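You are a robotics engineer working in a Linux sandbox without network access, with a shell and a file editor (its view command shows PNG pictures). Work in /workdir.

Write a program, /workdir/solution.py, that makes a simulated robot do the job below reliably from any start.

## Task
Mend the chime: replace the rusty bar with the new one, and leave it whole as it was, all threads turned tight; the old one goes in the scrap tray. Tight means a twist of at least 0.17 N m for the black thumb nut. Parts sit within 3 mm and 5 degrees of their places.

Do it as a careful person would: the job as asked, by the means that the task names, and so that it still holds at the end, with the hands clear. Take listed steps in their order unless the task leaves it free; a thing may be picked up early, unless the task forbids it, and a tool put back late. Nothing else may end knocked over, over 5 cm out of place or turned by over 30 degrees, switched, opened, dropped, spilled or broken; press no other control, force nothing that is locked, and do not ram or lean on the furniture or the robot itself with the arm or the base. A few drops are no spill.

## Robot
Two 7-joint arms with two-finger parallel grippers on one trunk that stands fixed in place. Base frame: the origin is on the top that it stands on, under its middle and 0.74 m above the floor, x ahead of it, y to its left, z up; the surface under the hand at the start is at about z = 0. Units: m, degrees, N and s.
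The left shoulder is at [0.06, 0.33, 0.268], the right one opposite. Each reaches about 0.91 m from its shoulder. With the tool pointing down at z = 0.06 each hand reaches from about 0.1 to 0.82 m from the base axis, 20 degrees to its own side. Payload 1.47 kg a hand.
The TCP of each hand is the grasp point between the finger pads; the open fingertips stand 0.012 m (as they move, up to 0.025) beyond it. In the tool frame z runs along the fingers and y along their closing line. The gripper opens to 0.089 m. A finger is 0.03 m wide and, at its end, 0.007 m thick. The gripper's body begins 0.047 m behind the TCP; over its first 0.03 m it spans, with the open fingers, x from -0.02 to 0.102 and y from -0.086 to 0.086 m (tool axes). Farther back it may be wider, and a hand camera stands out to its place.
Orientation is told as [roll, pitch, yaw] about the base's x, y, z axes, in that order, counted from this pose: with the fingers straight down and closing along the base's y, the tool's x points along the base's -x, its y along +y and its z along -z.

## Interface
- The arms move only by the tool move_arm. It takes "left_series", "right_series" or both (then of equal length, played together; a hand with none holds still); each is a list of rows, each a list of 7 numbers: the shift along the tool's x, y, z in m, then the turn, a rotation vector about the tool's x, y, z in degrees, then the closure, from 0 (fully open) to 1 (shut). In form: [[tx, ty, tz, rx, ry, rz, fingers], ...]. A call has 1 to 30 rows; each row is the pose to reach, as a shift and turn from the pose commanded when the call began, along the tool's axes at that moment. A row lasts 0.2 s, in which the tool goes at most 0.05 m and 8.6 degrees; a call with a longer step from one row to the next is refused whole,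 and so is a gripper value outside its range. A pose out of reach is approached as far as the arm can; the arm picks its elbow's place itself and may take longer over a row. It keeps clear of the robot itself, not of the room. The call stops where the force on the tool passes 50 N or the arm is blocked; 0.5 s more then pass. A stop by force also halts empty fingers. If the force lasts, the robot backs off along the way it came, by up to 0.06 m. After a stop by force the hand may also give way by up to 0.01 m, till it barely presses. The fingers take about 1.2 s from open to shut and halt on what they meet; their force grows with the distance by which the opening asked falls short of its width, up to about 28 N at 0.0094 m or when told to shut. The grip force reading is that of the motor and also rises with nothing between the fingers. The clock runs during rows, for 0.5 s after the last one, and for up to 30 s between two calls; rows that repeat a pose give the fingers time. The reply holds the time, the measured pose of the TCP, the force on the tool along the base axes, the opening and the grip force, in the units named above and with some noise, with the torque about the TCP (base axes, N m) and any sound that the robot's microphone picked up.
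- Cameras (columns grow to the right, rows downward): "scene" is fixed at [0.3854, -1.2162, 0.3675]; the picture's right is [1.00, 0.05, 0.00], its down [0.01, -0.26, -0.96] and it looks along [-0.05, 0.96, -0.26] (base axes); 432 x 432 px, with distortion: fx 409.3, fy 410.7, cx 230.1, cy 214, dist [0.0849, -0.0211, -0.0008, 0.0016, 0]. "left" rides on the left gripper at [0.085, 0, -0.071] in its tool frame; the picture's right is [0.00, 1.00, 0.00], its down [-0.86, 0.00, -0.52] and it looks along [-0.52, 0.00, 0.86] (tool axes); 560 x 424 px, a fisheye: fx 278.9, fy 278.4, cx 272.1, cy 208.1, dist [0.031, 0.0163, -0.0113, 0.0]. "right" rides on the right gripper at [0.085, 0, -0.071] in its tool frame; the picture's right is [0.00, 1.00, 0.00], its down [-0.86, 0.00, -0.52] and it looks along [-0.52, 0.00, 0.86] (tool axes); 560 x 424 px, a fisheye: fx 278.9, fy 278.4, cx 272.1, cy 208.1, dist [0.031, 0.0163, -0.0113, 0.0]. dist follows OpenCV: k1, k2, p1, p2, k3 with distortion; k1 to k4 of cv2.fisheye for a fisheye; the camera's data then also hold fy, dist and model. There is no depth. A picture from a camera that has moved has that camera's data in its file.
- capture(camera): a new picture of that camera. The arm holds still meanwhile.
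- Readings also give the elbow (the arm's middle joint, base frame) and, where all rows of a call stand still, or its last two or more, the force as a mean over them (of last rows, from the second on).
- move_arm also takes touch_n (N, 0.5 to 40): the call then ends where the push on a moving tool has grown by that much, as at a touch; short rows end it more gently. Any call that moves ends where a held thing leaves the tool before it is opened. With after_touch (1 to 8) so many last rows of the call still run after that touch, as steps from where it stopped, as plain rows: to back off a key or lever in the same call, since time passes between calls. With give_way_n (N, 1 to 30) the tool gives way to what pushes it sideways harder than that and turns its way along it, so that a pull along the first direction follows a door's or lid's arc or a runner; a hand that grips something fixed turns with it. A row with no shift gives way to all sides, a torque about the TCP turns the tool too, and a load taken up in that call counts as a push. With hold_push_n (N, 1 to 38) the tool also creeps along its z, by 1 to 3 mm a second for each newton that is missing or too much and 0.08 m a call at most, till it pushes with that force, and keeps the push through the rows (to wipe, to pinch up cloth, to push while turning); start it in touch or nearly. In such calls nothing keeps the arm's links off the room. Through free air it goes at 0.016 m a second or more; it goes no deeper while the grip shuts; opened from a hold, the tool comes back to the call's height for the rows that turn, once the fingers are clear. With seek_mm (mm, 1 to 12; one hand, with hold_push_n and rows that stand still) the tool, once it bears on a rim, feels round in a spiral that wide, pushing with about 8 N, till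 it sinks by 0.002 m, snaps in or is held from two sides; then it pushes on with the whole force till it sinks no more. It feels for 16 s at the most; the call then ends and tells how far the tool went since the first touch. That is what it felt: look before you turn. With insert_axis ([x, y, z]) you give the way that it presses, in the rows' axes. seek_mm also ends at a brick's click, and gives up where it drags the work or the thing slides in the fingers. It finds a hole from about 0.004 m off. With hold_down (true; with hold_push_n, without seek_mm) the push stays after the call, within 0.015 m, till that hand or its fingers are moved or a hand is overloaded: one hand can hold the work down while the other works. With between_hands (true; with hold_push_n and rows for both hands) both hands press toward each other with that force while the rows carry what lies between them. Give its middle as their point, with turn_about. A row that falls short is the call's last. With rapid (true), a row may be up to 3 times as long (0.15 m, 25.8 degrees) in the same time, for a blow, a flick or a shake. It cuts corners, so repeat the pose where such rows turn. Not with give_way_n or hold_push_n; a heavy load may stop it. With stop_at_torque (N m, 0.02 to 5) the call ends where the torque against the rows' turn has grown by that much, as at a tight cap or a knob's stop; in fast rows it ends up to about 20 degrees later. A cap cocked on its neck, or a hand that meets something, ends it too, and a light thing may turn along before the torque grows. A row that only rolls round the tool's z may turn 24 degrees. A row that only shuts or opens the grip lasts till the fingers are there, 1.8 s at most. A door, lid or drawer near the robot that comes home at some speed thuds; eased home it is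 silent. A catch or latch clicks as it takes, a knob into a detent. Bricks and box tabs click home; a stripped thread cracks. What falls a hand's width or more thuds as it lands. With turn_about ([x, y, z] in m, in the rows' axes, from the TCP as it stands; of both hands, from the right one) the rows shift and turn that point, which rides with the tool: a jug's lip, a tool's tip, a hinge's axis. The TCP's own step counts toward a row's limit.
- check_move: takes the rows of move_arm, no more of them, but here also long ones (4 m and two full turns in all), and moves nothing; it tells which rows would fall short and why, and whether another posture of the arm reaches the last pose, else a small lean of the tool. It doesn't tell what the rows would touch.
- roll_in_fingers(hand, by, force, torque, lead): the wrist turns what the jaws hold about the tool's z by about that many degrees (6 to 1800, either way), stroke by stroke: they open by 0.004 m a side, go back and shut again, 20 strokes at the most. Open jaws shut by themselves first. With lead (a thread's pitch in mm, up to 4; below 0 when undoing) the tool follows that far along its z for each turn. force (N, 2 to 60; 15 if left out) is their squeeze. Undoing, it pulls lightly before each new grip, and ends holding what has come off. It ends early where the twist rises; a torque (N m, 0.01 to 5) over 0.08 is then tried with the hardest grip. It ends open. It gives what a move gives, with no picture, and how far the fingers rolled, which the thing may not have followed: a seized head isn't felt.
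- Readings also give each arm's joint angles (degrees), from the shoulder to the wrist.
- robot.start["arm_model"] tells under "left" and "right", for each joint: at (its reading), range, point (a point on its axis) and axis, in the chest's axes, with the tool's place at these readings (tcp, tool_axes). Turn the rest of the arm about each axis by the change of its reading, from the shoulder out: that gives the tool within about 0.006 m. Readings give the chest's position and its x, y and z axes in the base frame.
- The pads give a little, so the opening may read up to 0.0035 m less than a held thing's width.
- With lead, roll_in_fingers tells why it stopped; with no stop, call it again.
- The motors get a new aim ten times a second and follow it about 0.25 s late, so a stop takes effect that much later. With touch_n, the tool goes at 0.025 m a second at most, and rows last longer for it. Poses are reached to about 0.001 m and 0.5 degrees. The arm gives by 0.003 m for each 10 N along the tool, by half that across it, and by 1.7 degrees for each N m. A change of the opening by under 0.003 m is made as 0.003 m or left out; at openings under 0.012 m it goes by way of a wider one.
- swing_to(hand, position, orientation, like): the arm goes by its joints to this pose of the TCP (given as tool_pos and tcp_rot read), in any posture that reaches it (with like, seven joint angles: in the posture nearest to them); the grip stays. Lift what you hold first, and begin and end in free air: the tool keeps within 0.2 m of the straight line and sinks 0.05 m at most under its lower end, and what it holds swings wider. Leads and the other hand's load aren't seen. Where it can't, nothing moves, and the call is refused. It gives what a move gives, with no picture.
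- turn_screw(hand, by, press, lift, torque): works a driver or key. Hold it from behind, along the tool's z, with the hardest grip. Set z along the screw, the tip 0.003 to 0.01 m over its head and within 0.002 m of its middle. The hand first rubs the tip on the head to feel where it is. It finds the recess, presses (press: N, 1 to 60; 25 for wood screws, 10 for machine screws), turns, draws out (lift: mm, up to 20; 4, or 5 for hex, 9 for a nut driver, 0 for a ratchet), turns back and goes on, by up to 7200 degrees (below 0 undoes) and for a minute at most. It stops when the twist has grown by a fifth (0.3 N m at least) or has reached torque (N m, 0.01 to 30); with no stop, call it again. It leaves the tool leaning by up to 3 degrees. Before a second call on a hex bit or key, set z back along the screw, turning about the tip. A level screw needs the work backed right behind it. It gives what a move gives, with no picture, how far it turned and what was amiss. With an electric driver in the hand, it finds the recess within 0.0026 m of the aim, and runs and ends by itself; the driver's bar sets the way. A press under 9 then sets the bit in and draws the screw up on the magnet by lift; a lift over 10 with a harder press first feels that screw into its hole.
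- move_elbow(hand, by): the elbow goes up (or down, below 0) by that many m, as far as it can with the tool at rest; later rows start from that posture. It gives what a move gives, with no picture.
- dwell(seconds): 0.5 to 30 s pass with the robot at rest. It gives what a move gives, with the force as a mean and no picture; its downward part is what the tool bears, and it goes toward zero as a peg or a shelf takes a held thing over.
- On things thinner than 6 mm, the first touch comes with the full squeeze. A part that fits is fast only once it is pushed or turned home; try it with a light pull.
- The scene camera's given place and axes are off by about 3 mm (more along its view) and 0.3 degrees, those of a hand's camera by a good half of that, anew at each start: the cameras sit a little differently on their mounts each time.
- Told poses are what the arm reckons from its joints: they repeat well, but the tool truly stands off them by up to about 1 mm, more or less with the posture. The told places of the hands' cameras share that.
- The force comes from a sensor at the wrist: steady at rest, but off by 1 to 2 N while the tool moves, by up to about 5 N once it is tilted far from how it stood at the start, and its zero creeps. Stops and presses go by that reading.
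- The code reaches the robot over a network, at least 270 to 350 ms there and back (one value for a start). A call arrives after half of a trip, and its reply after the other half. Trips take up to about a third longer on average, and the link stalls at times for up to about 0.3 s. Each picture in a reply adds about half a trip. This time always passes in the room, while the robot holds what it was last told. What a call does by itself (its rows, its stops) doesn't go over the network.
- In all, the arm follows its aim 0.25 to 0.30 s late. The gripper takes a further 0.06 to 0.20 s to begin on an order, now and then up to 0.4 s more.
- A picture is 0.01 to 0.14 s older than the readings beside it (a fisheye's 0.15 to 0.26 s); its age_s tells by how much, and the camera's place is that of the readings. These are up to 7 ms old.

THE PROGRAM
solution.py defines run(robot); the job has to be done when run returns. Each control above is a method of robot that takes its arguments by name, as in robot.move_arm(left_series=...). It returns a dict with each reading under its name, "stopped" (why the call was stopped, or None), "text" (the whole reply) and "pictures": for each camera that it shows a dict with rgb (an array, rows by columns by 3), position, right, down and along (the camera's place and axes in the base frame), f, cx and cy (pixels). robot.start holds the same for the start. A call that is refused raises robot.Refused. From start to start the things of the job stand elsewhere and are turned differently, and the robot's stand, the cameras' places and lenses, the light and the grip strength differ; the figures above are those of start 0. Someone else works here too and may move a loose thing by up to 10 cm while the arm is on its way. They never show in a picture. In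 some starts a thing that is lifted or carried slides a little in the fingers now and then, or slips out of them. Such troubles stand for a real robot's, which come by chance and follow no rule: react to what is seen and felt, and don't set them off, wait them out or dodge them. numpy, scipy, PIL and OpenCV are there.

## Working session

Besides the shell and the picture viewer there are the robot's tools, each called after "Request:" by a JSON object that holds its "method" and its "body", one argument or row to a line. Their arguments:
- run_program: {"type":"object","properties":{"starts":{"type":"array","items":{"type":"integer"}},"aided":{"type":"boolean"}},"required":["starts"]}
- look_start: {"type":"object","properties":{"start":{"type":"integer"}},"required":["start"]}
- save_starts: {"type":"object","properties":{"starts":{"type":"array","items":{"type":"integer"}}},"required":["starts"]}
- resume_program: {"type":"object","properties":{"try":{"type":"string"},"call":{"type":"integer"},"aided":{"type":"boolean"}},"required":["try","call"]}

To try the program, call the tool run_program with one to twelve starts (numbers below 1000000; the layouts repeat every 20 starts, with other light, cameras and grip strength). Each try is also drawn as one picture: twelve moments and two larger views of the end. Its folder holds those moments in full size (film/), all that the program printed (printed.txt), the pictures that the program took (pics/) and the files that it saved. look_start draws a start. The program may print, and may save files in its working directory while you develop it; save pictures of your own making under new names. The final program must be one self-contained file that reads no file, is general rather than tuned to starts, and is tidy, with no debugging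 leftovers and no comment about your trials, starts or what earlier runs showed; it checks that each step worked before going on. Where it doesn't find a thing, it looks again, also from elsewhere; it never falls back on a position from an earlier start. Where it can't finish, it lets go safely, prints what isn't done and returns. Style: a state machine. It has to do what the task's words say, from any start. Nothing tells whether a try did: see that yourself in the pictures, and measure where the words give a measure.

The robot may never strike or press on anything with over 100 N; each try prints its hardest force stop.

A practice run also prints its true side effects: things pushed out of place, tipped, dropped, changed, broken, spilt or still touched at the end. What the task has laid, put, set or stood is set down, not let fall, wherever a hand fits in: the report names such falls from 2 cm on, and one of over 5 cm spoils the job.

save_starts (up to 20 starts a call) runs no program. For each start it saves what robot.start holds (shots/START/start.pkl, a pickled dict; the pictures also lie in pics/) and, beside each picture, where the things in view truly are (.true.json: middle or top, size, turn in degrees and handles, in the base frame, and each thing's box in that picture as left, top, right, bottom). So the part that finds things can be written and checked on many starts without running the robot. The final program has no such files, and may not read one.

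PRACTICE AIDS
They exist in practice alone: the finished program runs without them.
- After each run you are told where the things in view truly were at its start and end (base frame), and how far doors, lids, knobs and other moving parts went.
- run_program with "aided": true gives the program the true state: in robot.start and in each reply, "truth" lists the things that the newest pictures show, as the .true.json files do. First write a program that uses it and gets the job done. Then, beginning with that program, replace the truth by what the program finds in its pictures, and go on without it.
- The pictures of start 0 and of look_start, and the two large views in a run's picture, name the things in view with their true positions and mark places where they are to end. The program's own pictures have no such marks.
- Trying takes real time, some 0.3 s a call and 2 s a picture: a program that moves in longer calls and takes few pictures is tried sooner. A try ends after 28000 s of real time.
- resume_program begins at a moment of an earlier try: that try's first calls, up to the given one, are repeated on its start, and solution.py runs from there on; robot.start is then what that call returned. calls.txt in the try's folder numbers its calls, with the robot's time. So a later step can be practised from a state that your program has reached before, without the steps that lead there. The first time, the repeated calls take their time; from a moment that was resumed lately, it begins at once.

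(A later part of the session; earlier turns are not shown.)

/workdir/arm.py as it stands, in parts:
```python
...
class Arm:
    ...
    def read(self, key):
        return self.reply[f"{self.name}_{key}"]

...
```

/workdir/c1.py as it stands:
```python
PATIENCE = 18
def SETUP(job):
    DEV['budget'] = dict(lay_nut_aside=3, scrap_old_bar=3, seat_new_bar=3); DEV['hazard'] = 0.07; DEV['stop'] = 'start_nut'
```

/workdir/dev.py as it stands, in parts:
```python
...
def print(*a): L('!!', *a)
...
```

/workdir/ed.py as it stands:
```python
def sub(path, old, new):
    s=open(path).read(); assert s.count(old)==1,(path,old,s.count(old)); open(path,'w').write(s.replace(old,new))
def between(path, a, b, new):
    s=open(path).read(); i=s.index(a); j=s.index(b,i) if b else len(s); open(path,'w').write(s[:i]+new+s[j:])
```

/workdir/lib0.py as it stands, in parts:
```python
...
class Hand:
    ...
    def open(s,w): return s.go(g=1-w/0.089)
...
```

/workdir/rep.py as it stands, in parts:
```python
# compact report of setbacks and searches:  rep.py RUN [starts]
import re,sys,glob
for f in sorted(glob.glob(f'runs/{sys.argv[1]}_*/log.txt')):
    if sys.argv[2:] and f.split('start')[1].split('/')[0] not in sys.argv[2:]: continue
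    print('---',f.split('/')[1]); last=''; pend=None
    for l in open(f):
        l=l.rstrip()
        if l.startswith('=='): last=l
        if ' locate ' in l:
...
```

```bash
cd /workdir && python - <<'E'
from ed import *
s=open('rep.py').read()
s=s.replace("import re,sys,glob","import re,sys,glob\n_p=print; seen={}\ndef print(*a):\n    t=' '.join(a); k=re.sub(r'[-\\d.]+','',t)[:60] if ('None' in t or '!!' in t) else re.sub(r'#\\d+ (\\w+) \\d+ \\S+ (\\[.*?\\]).*',r'\\1\\2',t)\n    if t.startswith('---'): seen.clear()\n    seen[k]=seen.get(k,0)+1\n    if seen[k]<=2 or 'slipped' in t: _p(t+(' (...)' if seen[k]==2 and 'slipped' not in t else ''))")
open('rep.py','w').write(s)
E
grep -B3 -m3 "fell short" runs/029_start8/log.txt | cut -c1-250; echo; grep -B2 -m2 "fell short" runs/029_start10/log.txt | cut -c1-250; echo; awk '/#71 locate/{f=1} f' runs/029_start0/log.txt | head -24 | cut -c1-200
```

```text
== lay_nut_aside call 208
== recover_nut call 208
  * 209 l 699.7 [124.6 -45.1 244.9] F [-0.3, -0.5, -0.3] Mz -0.01 w 0.0888 J [74, 61, -21, 20, 18, 98, 22]  left hand out of reach, approached as far as the arm can: row 3 (row 3: the arm is stretched; short by 0.014 m and 0.0 degrees)
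!! recover_nut: the left arm fell short: out of reach
== recover_nut call 209
  * 210 l 700.7 [122.9 -43.6 251.2] F [-0.3, -0.2, -0.4] Mz -0.01 w 0.0888 J [75, 58, -18, 24, 15, 97, 22]  left hand out of reach, approached as far as the arm can: row 1 (row 1: the arm is stretched; short by 0.009 m and 0.0 degrees)
!! recover_nut: the left arm fell short: out of reach
== recover_nut call 210
  . 211 l 703.1 [121.1 -43.6 259.8] F [-0.2, -0.3, -0.4] Mz -0.01 w 0.0888 J [74, 59, -16, 22, 14, 99, 23] 
  * 212 l 704.2 [101.3 -33.9 260.3] F [-0.2, -0.4, -0.5] Mz -0.02 w 0.0888 J [69, 72, -20, -4, 20, 112, 26]  left hand out of reach, approached as far as the arm can: row 1 (row 1: joint 4 at its end (1 is at the shoulder); short by 0.009 m and 0.0 d
!! recover_nut: the left arm fell short: out of reach

== recover_nut call 114
  * 115 l 390.1 [124.3 -45.9 235.8] F [0.3, 0.2, 0.2] Mz 0.01 w 0.0887 J [73, 57, -8, 29, 8, 94, 175]  left hand out of reach, approached as far as the arm can: row 3 (row 3: joint 7 at its end (1 is at the shoulder); short by 0.024 m and 0.0 degrees
!! recover_nut: the left arm fell short: out of reach
== recover_nut call 115
  * 116 l 391.1 [123.8 -44.8 238.0] F [0.6, 0.0, -0.2] Mz 0.01 w 0.0887 J [73, 57, -8, 27, 8, 95, 175]  left hand out of reach, approached as far as the arm can: row 1 (row 1: joint 7 at its end (1 is at the shoulder); short by 0.019 m and 0.0 degree
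!! recover_nut: the left arm fell short: out of reach

 #71 locate thumb nut 156 0.81 thumb nut [133.4  31.7  23.1] yaw 170.4 tilt 47.4 axis 180 err [ 0.4 -0.7 -0.5] yaw -83.3 truetilt 48
  . 266 l 777.8 [164.1  31.3 174.0] F [-1.3, -0.8, -0.4] Mz 0.03 w 0.0889 J [56, 53, 16, 46, -13, 81, 23] 
  . 267 l 780.4 [  0.5  -0.5 173.9] F [-1.2, -0.6, 0.1] Mz 0.03 w 0.0889 J [53, 20, 21, 101, -8, 59, 33] 
  . 268 l 783.0 [  0.2   0.3 329.7] F [-1.3, -0.1, -0.1] Mz 0.03 w 0.0889 J [53, 16, 23, 80, -6, 84, 31] 
  . 269 l 786.1 [-189.7  256.4  329.2] F [-1.3, -0.1, 0.1] Mz 0.04 w 0.0889 J [38, -35, 4, 131, 2, 83, -3] 
  . 270 r 789.0 [ 450.3 -213.4  359.7] F [-0.1, 0.0, 0.0] Mz 0.03 w 0.0889 J [-69, 0, 24, 95, 0, 84, 0] 
  . 271 r 794.3 [152.3   3.2 359.2] F [0.1, 0.0, 0.2] Mz 0.03 w 0.0421 J [-24, -41, 18, 128, 12, 91, -122] 
  . 272 r 795.8 [112.2  33.3 359.2] F [-0.2, -0.1, 0.0] Mz 0.03 w 0.0421 J [-16, -42, 20, 128, 13, 91, -135] 
  . 273 r 798.5 [112.2  33.4  83.6] F [-0.1, -0.3, 0.3] Mz 0.03 w 0.0421 J [-14, -26, 35, 164, 23, 39, -135] 
 #72 sight True [0.73] thumb nut [133.7  30.8  23.1] yaw 168.9 tilt 47.3 axis 178 err [ 0.1 -1.4 -0.5] yaw -84.8 truetilt 48
  . 275 r 800.5 [115.1  33.8  74.0] F [0.0, 0.1, 0.0] Mz 0.03 w 0.0421 J [-15, -28, 44, 168, 19, 30, -124] 
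  . 276 r 801.8 [114.3  32.8  75.4] F [-0.2, 0.0, 0.2] Mz 0.03 w 0.0421 J [-15, -28, 44, 169, 20, 30, -124] 
  * 277 r 804.3 [119.5  32.5  45.4] F [-0.2, -0.1, -0.1] Mz 0.04 w 0.0421 J [-21, -19, 49, 169, 15, 21, -121] {'touch_n': 4}
 #73 sight False [0.53] thumb nut [133.7  30.8  23.1] yaw 168.9 tilt 47.3 axis 178 err [ 0.1 -1.4 -0.5] yaw -84.8 truetilt 48
!! recover_nut: the thumb nut is no longer where it was
  . 279 r 807.5 [119.0  31.8 174.2] F [-0.1, 0.0, 0.1] Mz 0.03 w 0.0421 J [-12, -45, 33, 160, 17, 55, -129] 
  . 280 r 809.4 [119.2  31.8 173.8] F [0.1, -0.1, 0.4] Mz 0.03 w 0.0886 J [-12, -45, 33, 160, 17, 55, -129] 
== recover_nut call 280
  . 281 r 810.7 [119.3  31.3 212.0] F [-0.2, -0.1, 0.3] Mz 0.05 w 0.0886 J [-13, -48, 30, 155, 16, 63, -130] 
  . 282 r 814.6 [125.8  32.9 212.3] F [0.0, 0.2, 0.1] Mz 0.03 w 0.0886 J [-37, -50, 42, 149, 32, 75, -61] 
  . 284 r 817.3 [125.8  32.8 211.7] F [-0.1, -0.1, 0.0] Mz 0.03 w 0.0886 J [-46, -57, 47, 148, 39, 80, -23] 
  . 286 r 820.4 [126.3  32.6 212.2] F [-0.2, -0.2, 0.1] Mz 0.03 w 0.0886 J [-55, -66, 51, 147, 45, 87, 14] 
 #76 locate thumb nut 181 0.98 thumb nut [133.7  30.9  22.8] yaw 169.1 tilt 47.2 axis -179 err [ 0.0 -1.6 -0.8] yaw -84.7 truetilt 48
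  . 288 r 824.4 [166.9  32.5 212.4] F [0.0, 0.0, 0.2] Mz 0.03 w 0.0886 J [-62, -60, 53, 144, 45, 83, 10] 
```

```bash
cd /workdir && awk '/#56 locate/{f=1} f' runs/029_start19/log.txt | head -34 | cut -c1-200; echo ...; awk '/#151 locate/{f=1} f' runs/029_start19/log.txt | head -22 | cut -c1-200
```

```text
 #56 locate thumb nut 153 0.91 thumb nut [119.5  34.0  33.9] yaw 140.0 tilt 179.0 axis -72 err [ 0.6 -0.4 -0.2] yaw -72.0 truetilt 180
  . 220 r 705.5 [146.1  28.5 175.9] F [-0.7, -0.2, 0.5] Mz 0.0 w 0.0888 J [46, 76, 94, 39, -84, 103, 42] 
  . 221 r 707.3 [ -0.8   0.5 175.7] F [-0.5, -0.1, 0.5] Mz 0.01 w 0.0888 J [14, 81, 105, 97, -79, 103, 69] 
  . 222 r 709.2 [ -0.7   0.5 330.4] F [-0.5, 0.2, 0.2] Mz 0.0 w 0.0888 J [22, 66, 113, 76, -70, 116, 63] 
  . 223 r 712.0 [-193.2 -244.4  330.0] F [-0.7, 0.5, 0.4] Mz 0.0 w 0.0888 J [-24, 88, 142, 123, -52, 130, 69] 
  . 224 l 713.4 [ 251.1 -164.6  359.2] F [0.0, 0.1, 0.1] Mz -0.01 w 0.0883 J [-6, 0, 16, 95, 0, 84, 0] 
  . 225 l 717.6 [104.9  33.2 358.7] F [-0.2, 0.2, 0.5] Mz 0.0 w 0.0415 J [15, -48, -2, 134, -2, 94, -121] 
  . 226 l 720.5 [105.6  32.8  84.6] F [-0.3, 0.3, 0.2] Mz -0.01 w 0.0415 J [14, -36, -6, 174, -5, 41, -121] 
 #57 sight True [0.88] thumb nut [119.1  34.7  33.9] yaw 141.4 tilt 179.0 axis -71 err [-0.2 -0.2 -0.2] yaw -70.7 truetilt 180
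  . 228 l 722.4 [106.9  33.0  75.2] F [0.2, -0.2, 0.2] Mz 0.0 w 0.042 J [12, -39, 4, 179, -11, 34, -110] 
  . 229 l 723.7 [107.3  34.3  75.0] F [-0.1, -0.3, 0.2] Mz 0.0 w 0.0415 J [12, -39, 3, 180, -11, 34, -110] 
  * 230 l 725.9 [112.2  34.5  45.7] F [0.0, -0.1, 0.3] Mz 0.0 w 0.042 J [8, -28, 5, 180, -14, 23, -108] {'touch_n': 4}
 #58 sight True [0.82] thumb nut [119.2  35.1  33.9] yaw 141.6 tilt 179.0 axis -70 err [-0.4  0.1 -0.2] yaw -70.5 truetilt 180
  . 232 l 728.1 [112.3  34.6  45.8] F [0.1, -0.1, 0.5] Mz 0.0 w 0.0247 J [8, -28, 5, 180, -14, 23, -108] 
 #59 held [0.67, 0.16, 0.0] [-4.5  0.4 13.1] thumb nut [119.0  34.8  33.9] yaw 141.6 tilt 178.9 axis -70 err [-0.3  0.8 -0.1] yaw -70.5 truetilt 180
  . 234 l 730.4 [112.8  34.0 103.1] F [0.2, -0.2, 0.1] Mz 0.0 w 0.0247 J [12, -45, 3, 177, -9, 43, -113] 
  . 235 l 731.7 [124.3  30.8 102.2] F [0.1, 0.2, 0.4] Mz 0.0 w 0.0247 J [12, -36, -6, 170, -5, 45, -123] 
  . 236 l 734.3 [142.9  30.4 102.6] F [-0.9, 2.1, 2.2] Mz 0.28 w 0.0247 J [12, 19, -32, 129, 28, 94, -173] 
  * 237 l 737.4 [143.3  30.7  56.0] F [-0.9, 2.1, 1.9] Mz 0.28 w 0.0247 J [5, 25, -23, 129, 30, 88, -175] {'touch_n': 3}
  * 238 l 740.0 [143.5  30.6  45.8] F [-1.2, 2.0, 2.5] Mz 0.3 w 0.0247 J [2, 26, -21, 129, 30, 86, -175] {'touch_n': 2.5} stopped in row 9 (left hand): TOUCH
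  * 239 l 741.3 [143.6  30.6  45.9] F [-0.9, 2.3, 2.4] Mz 0.31 w 0.0247 J [2, 26, -20, 129, 30, 86, -175] {'touch_n': 2.5} stopped in row 2 (left hand): TOUCH
  . 240 l 742.8 [143.6  30.6  45.8] F [-1.0, 2.1, 2.0] Mz 0.29 w 0.042 J [2, 26, -20, 129, 30, 86, -175] 
  . 241 l 744.6 [143.4  30.6 116.4] F [-1.0, 2.2, 2.1] Mz 0.29 w 0.042 J [2, 15, -22, 129, 26, 94, -169] 
== recover_nut call 241
  . 242 l 745.9 [143.8  30.5 174.7] F [-0.7, 2.0, 1.5] Mz 0.25 w 0.042 J [2, 7, -22, 128, 24, 101, -164] 
  . 243 l 747.1 [143.6  30.8 215.0] F [-1.2, 2.2, 1.5] Mz 0.31 w 0.042 J [2, 3, -22, 126, 23, 107, -160] 
  . 244 l 752.2 [124.6  30.7 214.6] F [-0.5, 0.4, 0.5] Mz 0.0 w 0.0888 J [-6, -48, 11, 157, 8, 71, -47] 
  . 246 l 754.9 [124.6  30.6 214.6] F [-0.2, 0.2, 0.6] Mz -0.01 w 0.0888 J [-17, -50, 19, 156, 15, 72, -9] 
  . 248 l 757.8 [124.4  30.3 214.6] F [-0.1, 0.1, 0.4] Mz -0.01 w 0.0888 J [-28, -54, 28, 156, 23, 76, 27] 
 #62 locate thumb nut 168 0.97 thumb nut [205.2  31.7  16.0] yaw 136.3 tilt 178.3 axis -100 
  . 250 l 762.1 [245.5  30.9 214.4] F [-0.1, 0.5, 0.6] Mz -0.01 w 0.0888 J [-40, -29, 27, 143, 14, 64, 21] 
  . 251 l 763.8 [244.6  31.1 115.1] F [0.3, 0.4, 0.4] Mz 0.0 w 0.0888 J [-42, -19, 33, 153, 15, 43, 23] 
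  . 253 l 765.5 [244.6  30.5 175.1] F [0.3, 0.4, 0.1] Mz -0.01 w 0.0888 J [-40, -26, 29, 148, 15, 56, 22] 
  . 254 l 767.6 [233.3   2.3 174.6] F [-0.2, 0.2, 0.5] Mz -0.01 w 0.0888 J [-31, -23, 25, 147, 12, 55, -14] 
...
 #151 locate thumb nut 149 0.88 thumb nut [113.3  31.3  34.1] yaw 136.5 tilt 178.5 axis 143 err [ 0.7  0.3 -0.0] yaw -62.5 truetilt 180
  . 593 l 1334.7 [111.9 -10.1 174.9] F [-0.3, 1.0, 1.0] Mz -0.02 w 0.0883 J [-8, -41, 21, 158, 15, 61, -44] 
  . 594 l 1338.0 [ 98.5  29.5 174.4] F [-0.8, 1.0, 0.7] Mz -0.01 w 0.0425 J [12, -50, 0, 165, 0, 64, -122] 
  . 595 l 1339.7 [98.9 30.3 84.6] F [-0.8, 0.8, 0.6] Mz -0.02 w 0.0425 J [12, -37, 0, 175, 0, 42, -122] 
 #152 sight True [0.81] thumb nut [113.3  31.8  34.1] yaw 139.3 tilt 178.5 axis 145 err [ 0.4  0.7 -0.0] yaw -59.7 truetilt 180
  . 597 l 1341.6 [100.9  31.0  75.3] F [-0.5, 0.5, 0.4] Mz -0.04 w 0.0425 J [11, -39, 9, 179, -5, 35, -111] 
  . 598 l 1342.8 [100.9  30.8  75.4] F [-0.6, 0.6, 0.3] Mz -0.04 w 0.0425 J [11, -39, 9, 179, -5, 35, -112] 
  . 599 l 1344.1 [101.7  32.1  75.2] F [-0.4, 0.6, 0.4] Mz -0.03 w 0.0425 J [11, -40, 8, 179, -5, 35, -112] 
  * 600 l 1346.3 [106.1  31.5  53.1] F [0.4, -0.1, 2.3] Mz -0.02 w 0.0329 J [8, -31, 9, 180, -8, 26, -111] {'touch_n': 4} stopped in row 7 (left hand): TOUCH
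  * 601 l 1347.5 [106.0  32.8  52.2] F [-1.4, 0.4, 1.6] Mz -0.05 w 0.0415 J [8, -31, 9, 180, -8, 26, -111] {'touch_n': 4} stopped in row 2 (left hand): TOUCH
 #153 sight True [0.57] thumb nut [113.5  31.6  34.1] yaw 140.0 tilt 178.5 axis 146 err [ 0.7  0.6 -0.0] yaw -59.0 truetilt 180
  . 603 l 1349.8 [106.5  31.6  53.9] F [-2.2, 0.6, 6.2] Mz -0.03 w 0.0139 J [8, -32, 9, 180, -8, 26, -111] 
 #154 held [0.54, 0.12, 0.06] [-3.2  0.0 20.7] thumb nut [113.6  31.5  33.9] yaw 140.0 tilt 178.5 axis 148 err [-0.2  0.6 -0.2] yaw -59.1 truetilt 180
  . 605 l 1352.1 [105.5  31.9 108.1] F [-0.3, 0.6, 0.2] Mz -0.04 w 0.0139 J [12, -47, 6, 176, -5, 45, -114] 
  . 606 l 1353.4 [124.3  31.5 108.3] F [-0.5, 1.0, 0.0] Mz -0.01 w 0.0139 J [10, -37, -4, 170, -3, 46, -125] 
  . 607 l 1356.0 [150.9  30.8 108.5] F [-1.9, 2.6, 1.8] Mz 0.4 w 0.0139 J [9, 19, -29, 128, 27, 95, -172] 
  * 608 l 1359.3 [151.0  31.4  58.3] F [-1.6, 2.6, 1.9] Mz 0.39 w 0.0139 J [4, 26, -23, 127, 29, 88, -175] {'touch_n': 3}
  * 609 l 1361.9 [151.2  31.4  48.6] F [-1.2, 2.7, 2.3] Mz 0.36 w 0.0139 J [2, 27, -21, 127, 29, 87, -175] {'touch_n': 2.5} stopped in row 9 (left hand): TOUCH
  * 610 l 1363.2 [151.3  31.4  48.6] F [-1.2, 2.6, 2.6] Mz 0.36 w 0.0139 J [2, 27, -21, 127, 29, 87, -175] {'touch_n': 2.5} stopped in row 3 (left hand): TOUCH
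  . 611 l 1364.9 [151.3  31.5  48.6] F [-1.3, 2.6, 2.1] Mz 0.35 w 0.042 J [2, 27, -21, 127, 29, 87, -175] 
  . 612 l 1366.7 [151.2  31.1 118.8] F [-1.1, 2.7, 2.3] Mz 0.33 w 0.042 J [2, 16, -22, 128, 25, 95, -169] 
== recover_nut call 612
```

```bash
cd /workdir && wc -l head.py see.py shapes.py arm.py job.py dev.py c1.py && cat head.py see.py
```

```text
   78 head.py
  316 see.py
  102 shapes.py
  188 arm.py
  603 job.py
  105 dev.py
    3 c1.py
 1395 total
import math
from collections import Counter, namedtuple
from contextlib import suppress

import cv2
import numpy as np
from scipy.spatial.transform import Rotation

UP = np.array([0.0, 0.0, 1.0])
FLAT = np.array([1.0, 1.0, 0.0])


# ---------------------------------------------------------------- geometry

def wrap(degrees, period=360.0):
    return (degrees + period / 2) % period - period / 2


def bearing(vector):
    return math.degrees(math.atan2(vector[1], vector[0]))


def toward(degrees):
    return np.array([math.cos(math.radians(degrees)), math.sin(math.radians(degrees)), 0.0])


def span(vector):
    """Length of a vector as seen from above."""
    return math.hypot(vector[0], vector[1])


def at_height(point, z):
    return np.array([point[0], point[1], z])


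class Pose:
    """A place p and axes R (as columns) in the base frame."""

    def __init__(self, p, R):
        self.p, self.R = np.array(p, float), np.array(R, float)

    @staticmethod
    def level(p, yaw):
        return Pose(p, Rotation.from_euler("z", yaw, degrees=True).as_matrix())

    @property
    def yaw(self):
        return bearing(self.R[:, 0])

    @property
    def tilt(self):
        return math.degrees(math.atan2(span(self.R[:, 2]), self.R[2, 2]))

    def out(self, points):
        return self.p + np.asarray(points, float) @ self.R.T

    def into(self, points):
        return (np.asarray(points, float) - self.p) @ self.R

    def then(self, local):
        return Pose(self.out(local.p), self.R @ local.R)

    def sees(self, other):
        return Pose(self.into(other.p), self.R.T @ other.R)

    def inverse(self):
        return Pose(-self.p @ self.R, self.R.T)

    def shifted(self, shift):
        return Pose(self.p + shift, self.R)

    def nudged(self, change):
        """Shifted and turned (rotation vector, radians) along its own axes."""
        return Pose(self.out(change[:3]), self.R @ cv2.Rodrigues(np.array(change[3:], float))[0])

    def facing(self, yaw):
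        """The same pose of a thing that is alike at both ends, with its x nearest to this yaw."""
        return self if abs(wrap(self.yaw - yaw)) <= 90 else Pose(self.p, self.R * [-1, -1, 1])


# ---------------------------------------------------------------- pictures

CAMERA = Pose([0.085, 0.0, -0.071], [[0.0, -0.85607, -0.51687], [1.0, 0.0, 0.0], [0.0, -0.51687, 0.85607]])

# Ranges of log(R/G) and of log(B/G), taken against the green of the table.
HUES = {
    "green": ((-0.30, 0.14), (-0.35, 0.20)),
    "wood": ((0.41, 0.84), (-1.70, -0.06)),
    "pale": ((0.15, 0.44), (-0.10, 0.45)),
    "steel": ((0.15, 0.44), (-0.05, 0.45)),
    "brass": ((0.25, 0.60), (-3.00, -0.25)),
    "rust": ((0.79, 1.35), (-4.00, -0.45)),
    "red": ((1.15, 6.00), (-0.45, 3.00)),
}


def ramp(x, low, high):
    return np.clip((x - low) / (high - low), 0.0, 1.0)


def within(x, low, high, soft):
    return ramp(np.minimum(x - low, high - x), -soft, soft)


def sample(image, pixels):
    """Values of an image at pixel places of shape (rows, columns, 2); zero outside."""
    return cv2.remap(image, np.ascontiguousarray(pixels, np.float32), None, cv2.INTER_LINEAR)


class View:
    """One picture of a hand's fisheye camera, with the fingers and the hand masked out."""

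    def __init__(self, picture, mount, opening):
        self.lens, self.mount = picture, mount
        self.told = Pose(picture["position"],
                         np.column_stack([picture["right"], picture["down"], picture["along"]]))
        self.tool = self.told.then(CAMERA.inverse())
        self.rgb = cv2.GaussianBlur(picture["rgb"].astype(np.float32), (0, 0), 0.6)
        logs = np.log(self.rgb + 2.0)
        tone = np.dstack([logs[..., 0] - logs[..., 1], logs[..., 2] - logs[..., 1],
                          np.log(self.rgb.mean(axis=2) + 2.0)])
        table = (tone[..., 0] < -0.15) & (tone[..., 1] < 0.05) & (self.rgb[..., 1] > 40)
        self.tone = tone - (np.median(tone[table], axis=0) if table.sum() > 500
                            else np.float32([-0.3, -0.2, 4.6]))
        self.maps = {}
        self.clear = np.ones(self.rgb.shape[:2], np.float32)
        self.mask_hand(opening)

    @property
    def camera(self):
        return self.told.nudged(self.mount)

    def project(self, points, camera=None):
        x, y, z = np.moveaxis((camera or self.camera).into(points), -1, 0)
        off = np.hypot(x, y) + 1e-12
        angle = np.arctan2(off, z)
        bent = angle * np.polyval([*self.lens["dist"][3::-1], 1.0], np.minimum(angle, 1.2) ** 2)
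        return np.stack([self.lens["cx"] + self.lens["f"] * x * bent / off,
                         self.lens["cy"] + self.lens["fy"] * y * bent / off], axis=-1)

    def mask(self, points, margin=3):
        """Leaves the outline of these base-frame points out of all later searches."""
        hull = cv2.convexHull(np.round(self.project(points)).astype(np.int32))
        cv2.fillConvexPoly(self.clear, hull, 0.0)
        cv2.polylines(self.clear, [hull], True, 0.0, 2 * margin)

    def mask_hand(self, opening):
        rows, columns = np.indices(self.clear.shape)
        off = np.hypot(columns - self.lens["cx"], rows - self.lens["cy"])
        self.clear[off > 1.06 * self.lens["f"]] = 0.0
        self.clear[int(self.project(self.tool.out([0.028, 0.0, -0.047]))[1]):] = 0.0
        self.clear[:2] = self.clear[:, :2] = self.clear[:, -2:] = 0.0
        gap = opening / 2
        tip = 0.025 - 0.013 * (opening / 0.089) ** 3
        pad = [(x, gap + y, tip - z) for x in (-0.015, 0.015)
               for y, z in ((0, 0), (0.007, 0), (0, 0.045), (0.018, 0.045))]
        link = [(x, y, z) for x in (-0.016, 0.016) for y, z in
                ((gap + 0.004, tip - 0.04), (gap + 0.02, tip - 0.04), (gap + 0.045, -0.045),
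                 (gap + 0.045, -0.06), (gap + 0.004, -0.06))]
        for side in (-1, 1):
            for piece in (pad, link):
                self.mask(self.tool.out(np.array(piece) * [1, side, 1]), margin=2)

    def likeness(self, kind, points):
        """From -1 (unlike) to 1 (like this kind) at a grid of base-frame points; 0 where unseen."""
        pixels = self.project(points)
        return (2 * np.clip(sample(self[kind], pixels), 0, 1) - 1) * sample(self.clear, pixels)

    def __getitem__(self, kind):
        """How much each pixel looks like this kind of surface."""
        if kind not in self.maps:
            red, blue, light = np.moveaxis(self.tone, -1, 0)
            if kind == "shade":
                value = -2.0 * light
            elif kind == "black":
                value = 0.3 - 2.0 * light - 2.0 * np.hypot(red - 0.3, blue - 0.2)
            else:
                value = within(red, *HUES[kind][0], 0.05) * within(blue, *HUES[kind][1], 0.1)
                if kind in ("pale", "steel"):
                    value *= ramp(light, -0.7, -0.3)
            self.maps[kind] = np.ascontiguousarray(value, np.float32)
        return self.maps[kind]


# ---------------------------------------------------------------- shapes

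class Part:
    """An upright block or cylinder, or a flat mark, told from its surroundings by its kind."""

    def __init__(self, kind, half, heights, middle=(0.0, 0.0), bevel=0.0, fine=False, step=0.004):
        self.kind, self.heights, self.bevel, self.fine = kind, heights, bevel, fine
        self.middle, self.round = np.array([*middle, np.mean(heights)]), np.isscalar(half)
        if self.round:
            count = max(12, round(2 * math.pi * half / step))
            self.outward = sides = np.array([toward(360.0 * k / count) for k in range(count)])
            rim = plan = sides * half
        else:
            sides, rim, outward = np.array([toward(90 * k) for k in range(4)]), [], []
            for k, normal in enumerate(sides):
                length = half[1 - k % 2] - min(0.003, 0.15 * min(half)) - bevel
                count = max(1 if fine else 16, round(2 * length / step))
                for share in (2 * np.arange(count) + 1) / count - 1:
                    rim.append(normal * half[k % 2] + np.cross(UP, normal) * length * share)
                    outward.append(normal)
            self.outward, plan = np.array(outward), (sides + np.roll(sides, 1, axis=0)) * [*half, 0.0]
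        self.rim = self.middle * FLAT + rim
        self.corners = np.vstack([plan + at_height(self.middle, z) for z in heights])
        self.faces = np.vstack([sides, UP, -UP])
        self.bounds = (self.corners @ self.faces.T).max(axis=0) + 0.0005 * (1 - 2 * np.abs(self.faces[:, 2]))

    def outline(self, eye):
        """Points of the silhouette as the eye sees it, and the way that it runs at each."""
        side = np.sum((eye - self.rim) * self.outward, axis=1)
        low, high = self.heights[0] + self.bevel, self.heights[1] - self.bevel
        points, ways = [], []
        for z, cap_shows in ((high, eye[2] > high), (low, eye[2] < low)):
            slant = np.arctan2(side, abs(eye[2] - z))[:, None]
            rounded = self.outward * (np.cos(slant) - 1) - UP * np.sign(eye[2] - z) * np.sin(slant)
            points.append((self.rim + UP * z + self.bevel * rounded)[(side > 0) != cap_shows])
            ways.append(np.cross(UP, self.outward)[(side > 0) != cap_shows])
        if self.round:
            flanks = self.rim[(side > 0) != np.roll(side > 0, 1)]
            for z in np.arange(low + 0.002, high - 0.001, 0.0025):
                points.append(flanks + UP * z)
                ways.append(np.tile(UP, (len(flanks), 1)))
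        return np.vstack(points), np.vstack(ways)

    def hides(self, points, eye, behind=0.0):
        """Which points have this part before them, or no more than so far behind them."""
        if self.heights[0] == self.heights[1]:
            return np.zeros(len(points), bool)
        rays = (eye - points) / np.linalg.norm(eye - points, axis=1)[:, None]
        rates = rays @ self.faces.T + 1e-12
        ends = (self.bounds - points @ self.faces.T) / rates
        return np.where(rates < 0, ends, -behind).max(axis=1) < np.where(rates > 0, ends, np.inf).min(axis=1)


def corners(shape):
    return np.vstack([part.corners for part in shape])


# ---------------------------------------------------------------- fitting shapes to pictures

Edges = namedtuple("Edges", "view points normals marks visible")


class Fit(namedtuple("Fit", "pose matched share doubt")):
    """A pose, the outline points that it matches, their share and the doubt (m) about its place."""

    @property
    def sound(self):
        return self.share > 0.55 and self.doubt < 0.0015


FREE, SET, TILT = 0.02, 1e-5, 0.2
ON_TOP = (FREE, FREE, 0.0005, 0.002, 0.002, TILT)
ON_TABLE = (FREE, FREE, SET, 0.002, 0.002, TILT)
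ANY_WAY = (FREE, FREE, FREE, TILT, TILT, TILT)
MOUNT_PLAY = (0.002, 0.002, 0.005, 0.004, 0.004, 0.004)


def find_edges(view, shape, pose, reach):
    """Looks across the shape's expected outline, up to reach pixels, for the true one."""
    eye = pose.into(view.camera.p)
    offsets = np.arange(-reach - 2.5, reach + 2.6, 0.5)
    points, normals, marks, visible = [], [], [], 0
    for part in shape:
        if part.kind is None or (part.fine and reach > 4):
            continue
        rim, ways = part.outline(eye)
        here = view.project(pose.out(rim))
        seen = sample(view.clear, here[None])[0] > 0.99
        for other in shape:
            if other is not part:
                seen &= ~other.hides(rim, eye, behind=0.03 * (other.kind == part.kind))
        if not seen.any():
            continue
        rim, here = rim[seen], here[seen]
        along = view.project(pose.out(rim + 1e-4 * ways[seen])) - here
        along /= np.linalg.norm(along, axis=1)[:, None]
        normal = along[:, ::-1] * [1, -1]
        outward = view.project(pose.out(rim + 0.01 * (rim - part.middle))) - here
        normal *= np.sign(np.sum(outward * normal, axis=1))[:, None]
        line = here[:, None] + offsets[:, None] * normal[:, None]
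        colour = sum(sample(view.rgb, line + k * along[:, None]) for k in (-1, 0, 1)) / 3
        likeness = sample(view[part.kind], line)
        slope = np.linalg.norm(colour[:, 2:] - colour[:, :-2], axis=2)[:, 3:-3]
        left, peak, right = slope[:, :-2], slope[:, 1:-1], slope[:, 2:]
        drop = likeness[:, 1:-9] - likeness[:, 9:-1]
        if part.kind == "steel":
            shade = sample(view["shade"], line)
            drop = np.maximum(drop, likeness[:, 1:-9] * np.minimum(2 * np.abs(shade[:, 1:-9] - shade[:, 9:-1]), 0.7))
        good = (peak >= left) & (peak > right) & (peak > 1.5) & (drop > 0.3) \
            & (sample(view.clear, line)[:, 5:-5] > 0.99)
        score = good * np.sqrt(peak) * np.minimum(drop, 1.0) / (1 + (offsets[5:-5] / reach) ** 2)
        best = np.arange(len(rim)), score.argmax(axis=1)
        bend = np.minimum(left[best] - 2 * peak[best] + right[best], -1e-6)
        shift = offsets[5:-5][best[1]] + 0.25 * (left[best] - right[best]) / bend
        hit = good[best]
        points.append(rim[hit])
        normals.append(normal[hit])
        marks.append((here + shift[:, None] * normal)[hit])
        visible += len(rim)
    if not points:
        return Edges(view, np.zeros((0, 3)), np.zeros((0, 2)), np.zeros((0, 2)), 0)
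    return Edges(view, np.vstack(points), np.vstack(normals), np.vstack(marks), visible)


def fit(views, shape, guess, play=ON_TOP, reaches=(10, 6, 3, 2), axes=np.eye(3), calibrate=False):
    """Moves the shape, within its play along these axes, until its outline lies on the edges seen.

    With calibrate, the camera's seat on the hand is corrected as well.
    """
    mount, frame = views[0].mount, Pose(guess.p, axes)
    attitude = frame.sees(guess)
    scale = np.array([*play, *MOUNT_PLAY] if calibrate else play)
    state = np.concatenate([np.zeros(6), mount])[:len(scale)] / scale

    def placed(state):
        return frame.nudged((state * scale)[:6]).then(attitude)

    def misses(state):
        pose, seat = placed(state), (state * scale)[6:] if calibrate else mount
        return np.concatenate([
            np.sum((e.view.project(pose.out(e.points), e.view.told.nudged(seat)) - e.marks) * e.normals, axis=1)
            for e in edges])

    for reach in reaches:
        edges = [find_edges(view, shape, placed(state), reach) for view in views]
        for width in (reach / 2, reach / 3, reach / 4, reach / 4):
            miss = misses(state)
            slopes = np.column_stack([(misses(state + 1e-3 * unit) - miss) / 1e-3
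                                      for unit in np.eye(len(state))])
            weight = 1 / (1 + (miss / width) ** 2) ** 2
            stiffness = slopes.T @ (slopes * weight[:, None]) + np.eye(len(state))
            state = state - np.linalg.solve(stiffness, slopes.T @ (weight * miss) + state)
        if calibrate:
            mount[:] = (state * scale)[6:]
    spread = np.linalg.inv(stiffness)[:2, :2] * np.outer(scale[:2], scale[:2])
    matched = np.sum(np.abs(misses(state)) < 1.0)
    return Fit(placed(state), matched, matched / max(1, sum(e.visible for e in edges)),
               math.sqrt(np.linalg.eigvalsh(spread)[-1]))


class Patch(namedtuple("Patch", "kind z half middle hole weight", defaults=((0.0, 0.0), (0.0, 0.0), 1.0))):
    """A level rectangle, less its hole, that shows a kind of surface (or, weighted below 0, does not)."""

    def holds(self, plan):
        off = np.abs(plan - self.middle)
        return (off < self.half).all(axis=-1) & ~(off < self.hole).all(axis=-1)

    def points(self):
        shares = np.arange(300)[:, None] * [0.7548777, 0.5698403] % 1
        plan = (2 * shares - 1) * self.half + self.middle
        return np.insert(plan[self.holds(plan)][:120], 2, self.z, axis=1)


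def seek(views, pattern, around, radius, foot=0.0, grain=0.003, yaws=range(0, 180, 5), count=3):
    """The level poses near a place at which a pattern of coloured patches matches best."""
    size = max(np.hypot(*np.add(patch.half, np.abs(patch.middle))) for patch in pattern)
    inner, border = round(radius / grain), math.ceil(size / grain)
    line = np.arange(-inner - border, inner + border + 1) * grain
    grid = np.dstack([*np.meshgrid(line, line), np.zeros((len(line),) * 2)]) + at_height(around, foot)
    plans = [np.mean([view.likeness(patch.kind, grid + UP * patch.z) for view in views], axis=0)
             for patch in pattern]
    stencil = np.dstack(np.meshgrid(line[inner:-inner], line[inner:-inner]))
    scores = np.zeros((len(yaws), 2 * inner + 1, 2 * inner + 1))
    for score, yaw in zip(scores, yaws):
        for patch, plan in zip(pattern, plans):
            inside = patch.holds(stencil @ Pose.level(UP, yaw).R[:2, :2]).astype(np.float32)
            score += patch.weight * cv2.matchTemplate(plan, inside, cv2.TM_CCORR) / inside.sum()
    scores /= sum(abs(patch.weight) for patch in pattern)
    found, apart = [], max(2, round(0.02 / grain))
    for _ in range(count):
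        turn, row, column = np.unravel_index(scores.argmax(), scores.shape)
        if scores[turn, row, column] < 0.35:
            break
        found.append((Pose.level(grid[row + border, column + border], yaws[turn]), scores[turn, row, column]))
        scores[:, max(0, row - apart):row + apart + 1, max(0, column - apart):column + apart + 1] = -1
    return found


def climb(views, pattern, guess, spread):
    """Shifts and tilts a pattern from a guess to where it matches best (the cross-entropy method)."""
    random, samples = np.random.default_rng(0), [patch.points() for patch in pattern]
    middle, scatter = np.zeros(6), np.diag(spread) ** 2
    for _ in range(16):
        changes = random.multivariate_normal(middle, scatter, 150)
        turns = Rotation.from_rotvec(-changes[:, 3:]).as_matrix()
        scores = sum(patch.weight * view.likeness(patch.kind, guess.out(points @ turns + changes[:, None, :3]))
                     .mean(axis=1) for patch, points in zip(pattern, samples) for view in views)
        best = changes[np.argsort(scores)[-20:]]
        middle, scatter = best.mean(axis=0), 0.7 * np.cov(best.T) + 0.3 * scatter
    return guess.nudged(middle)
```

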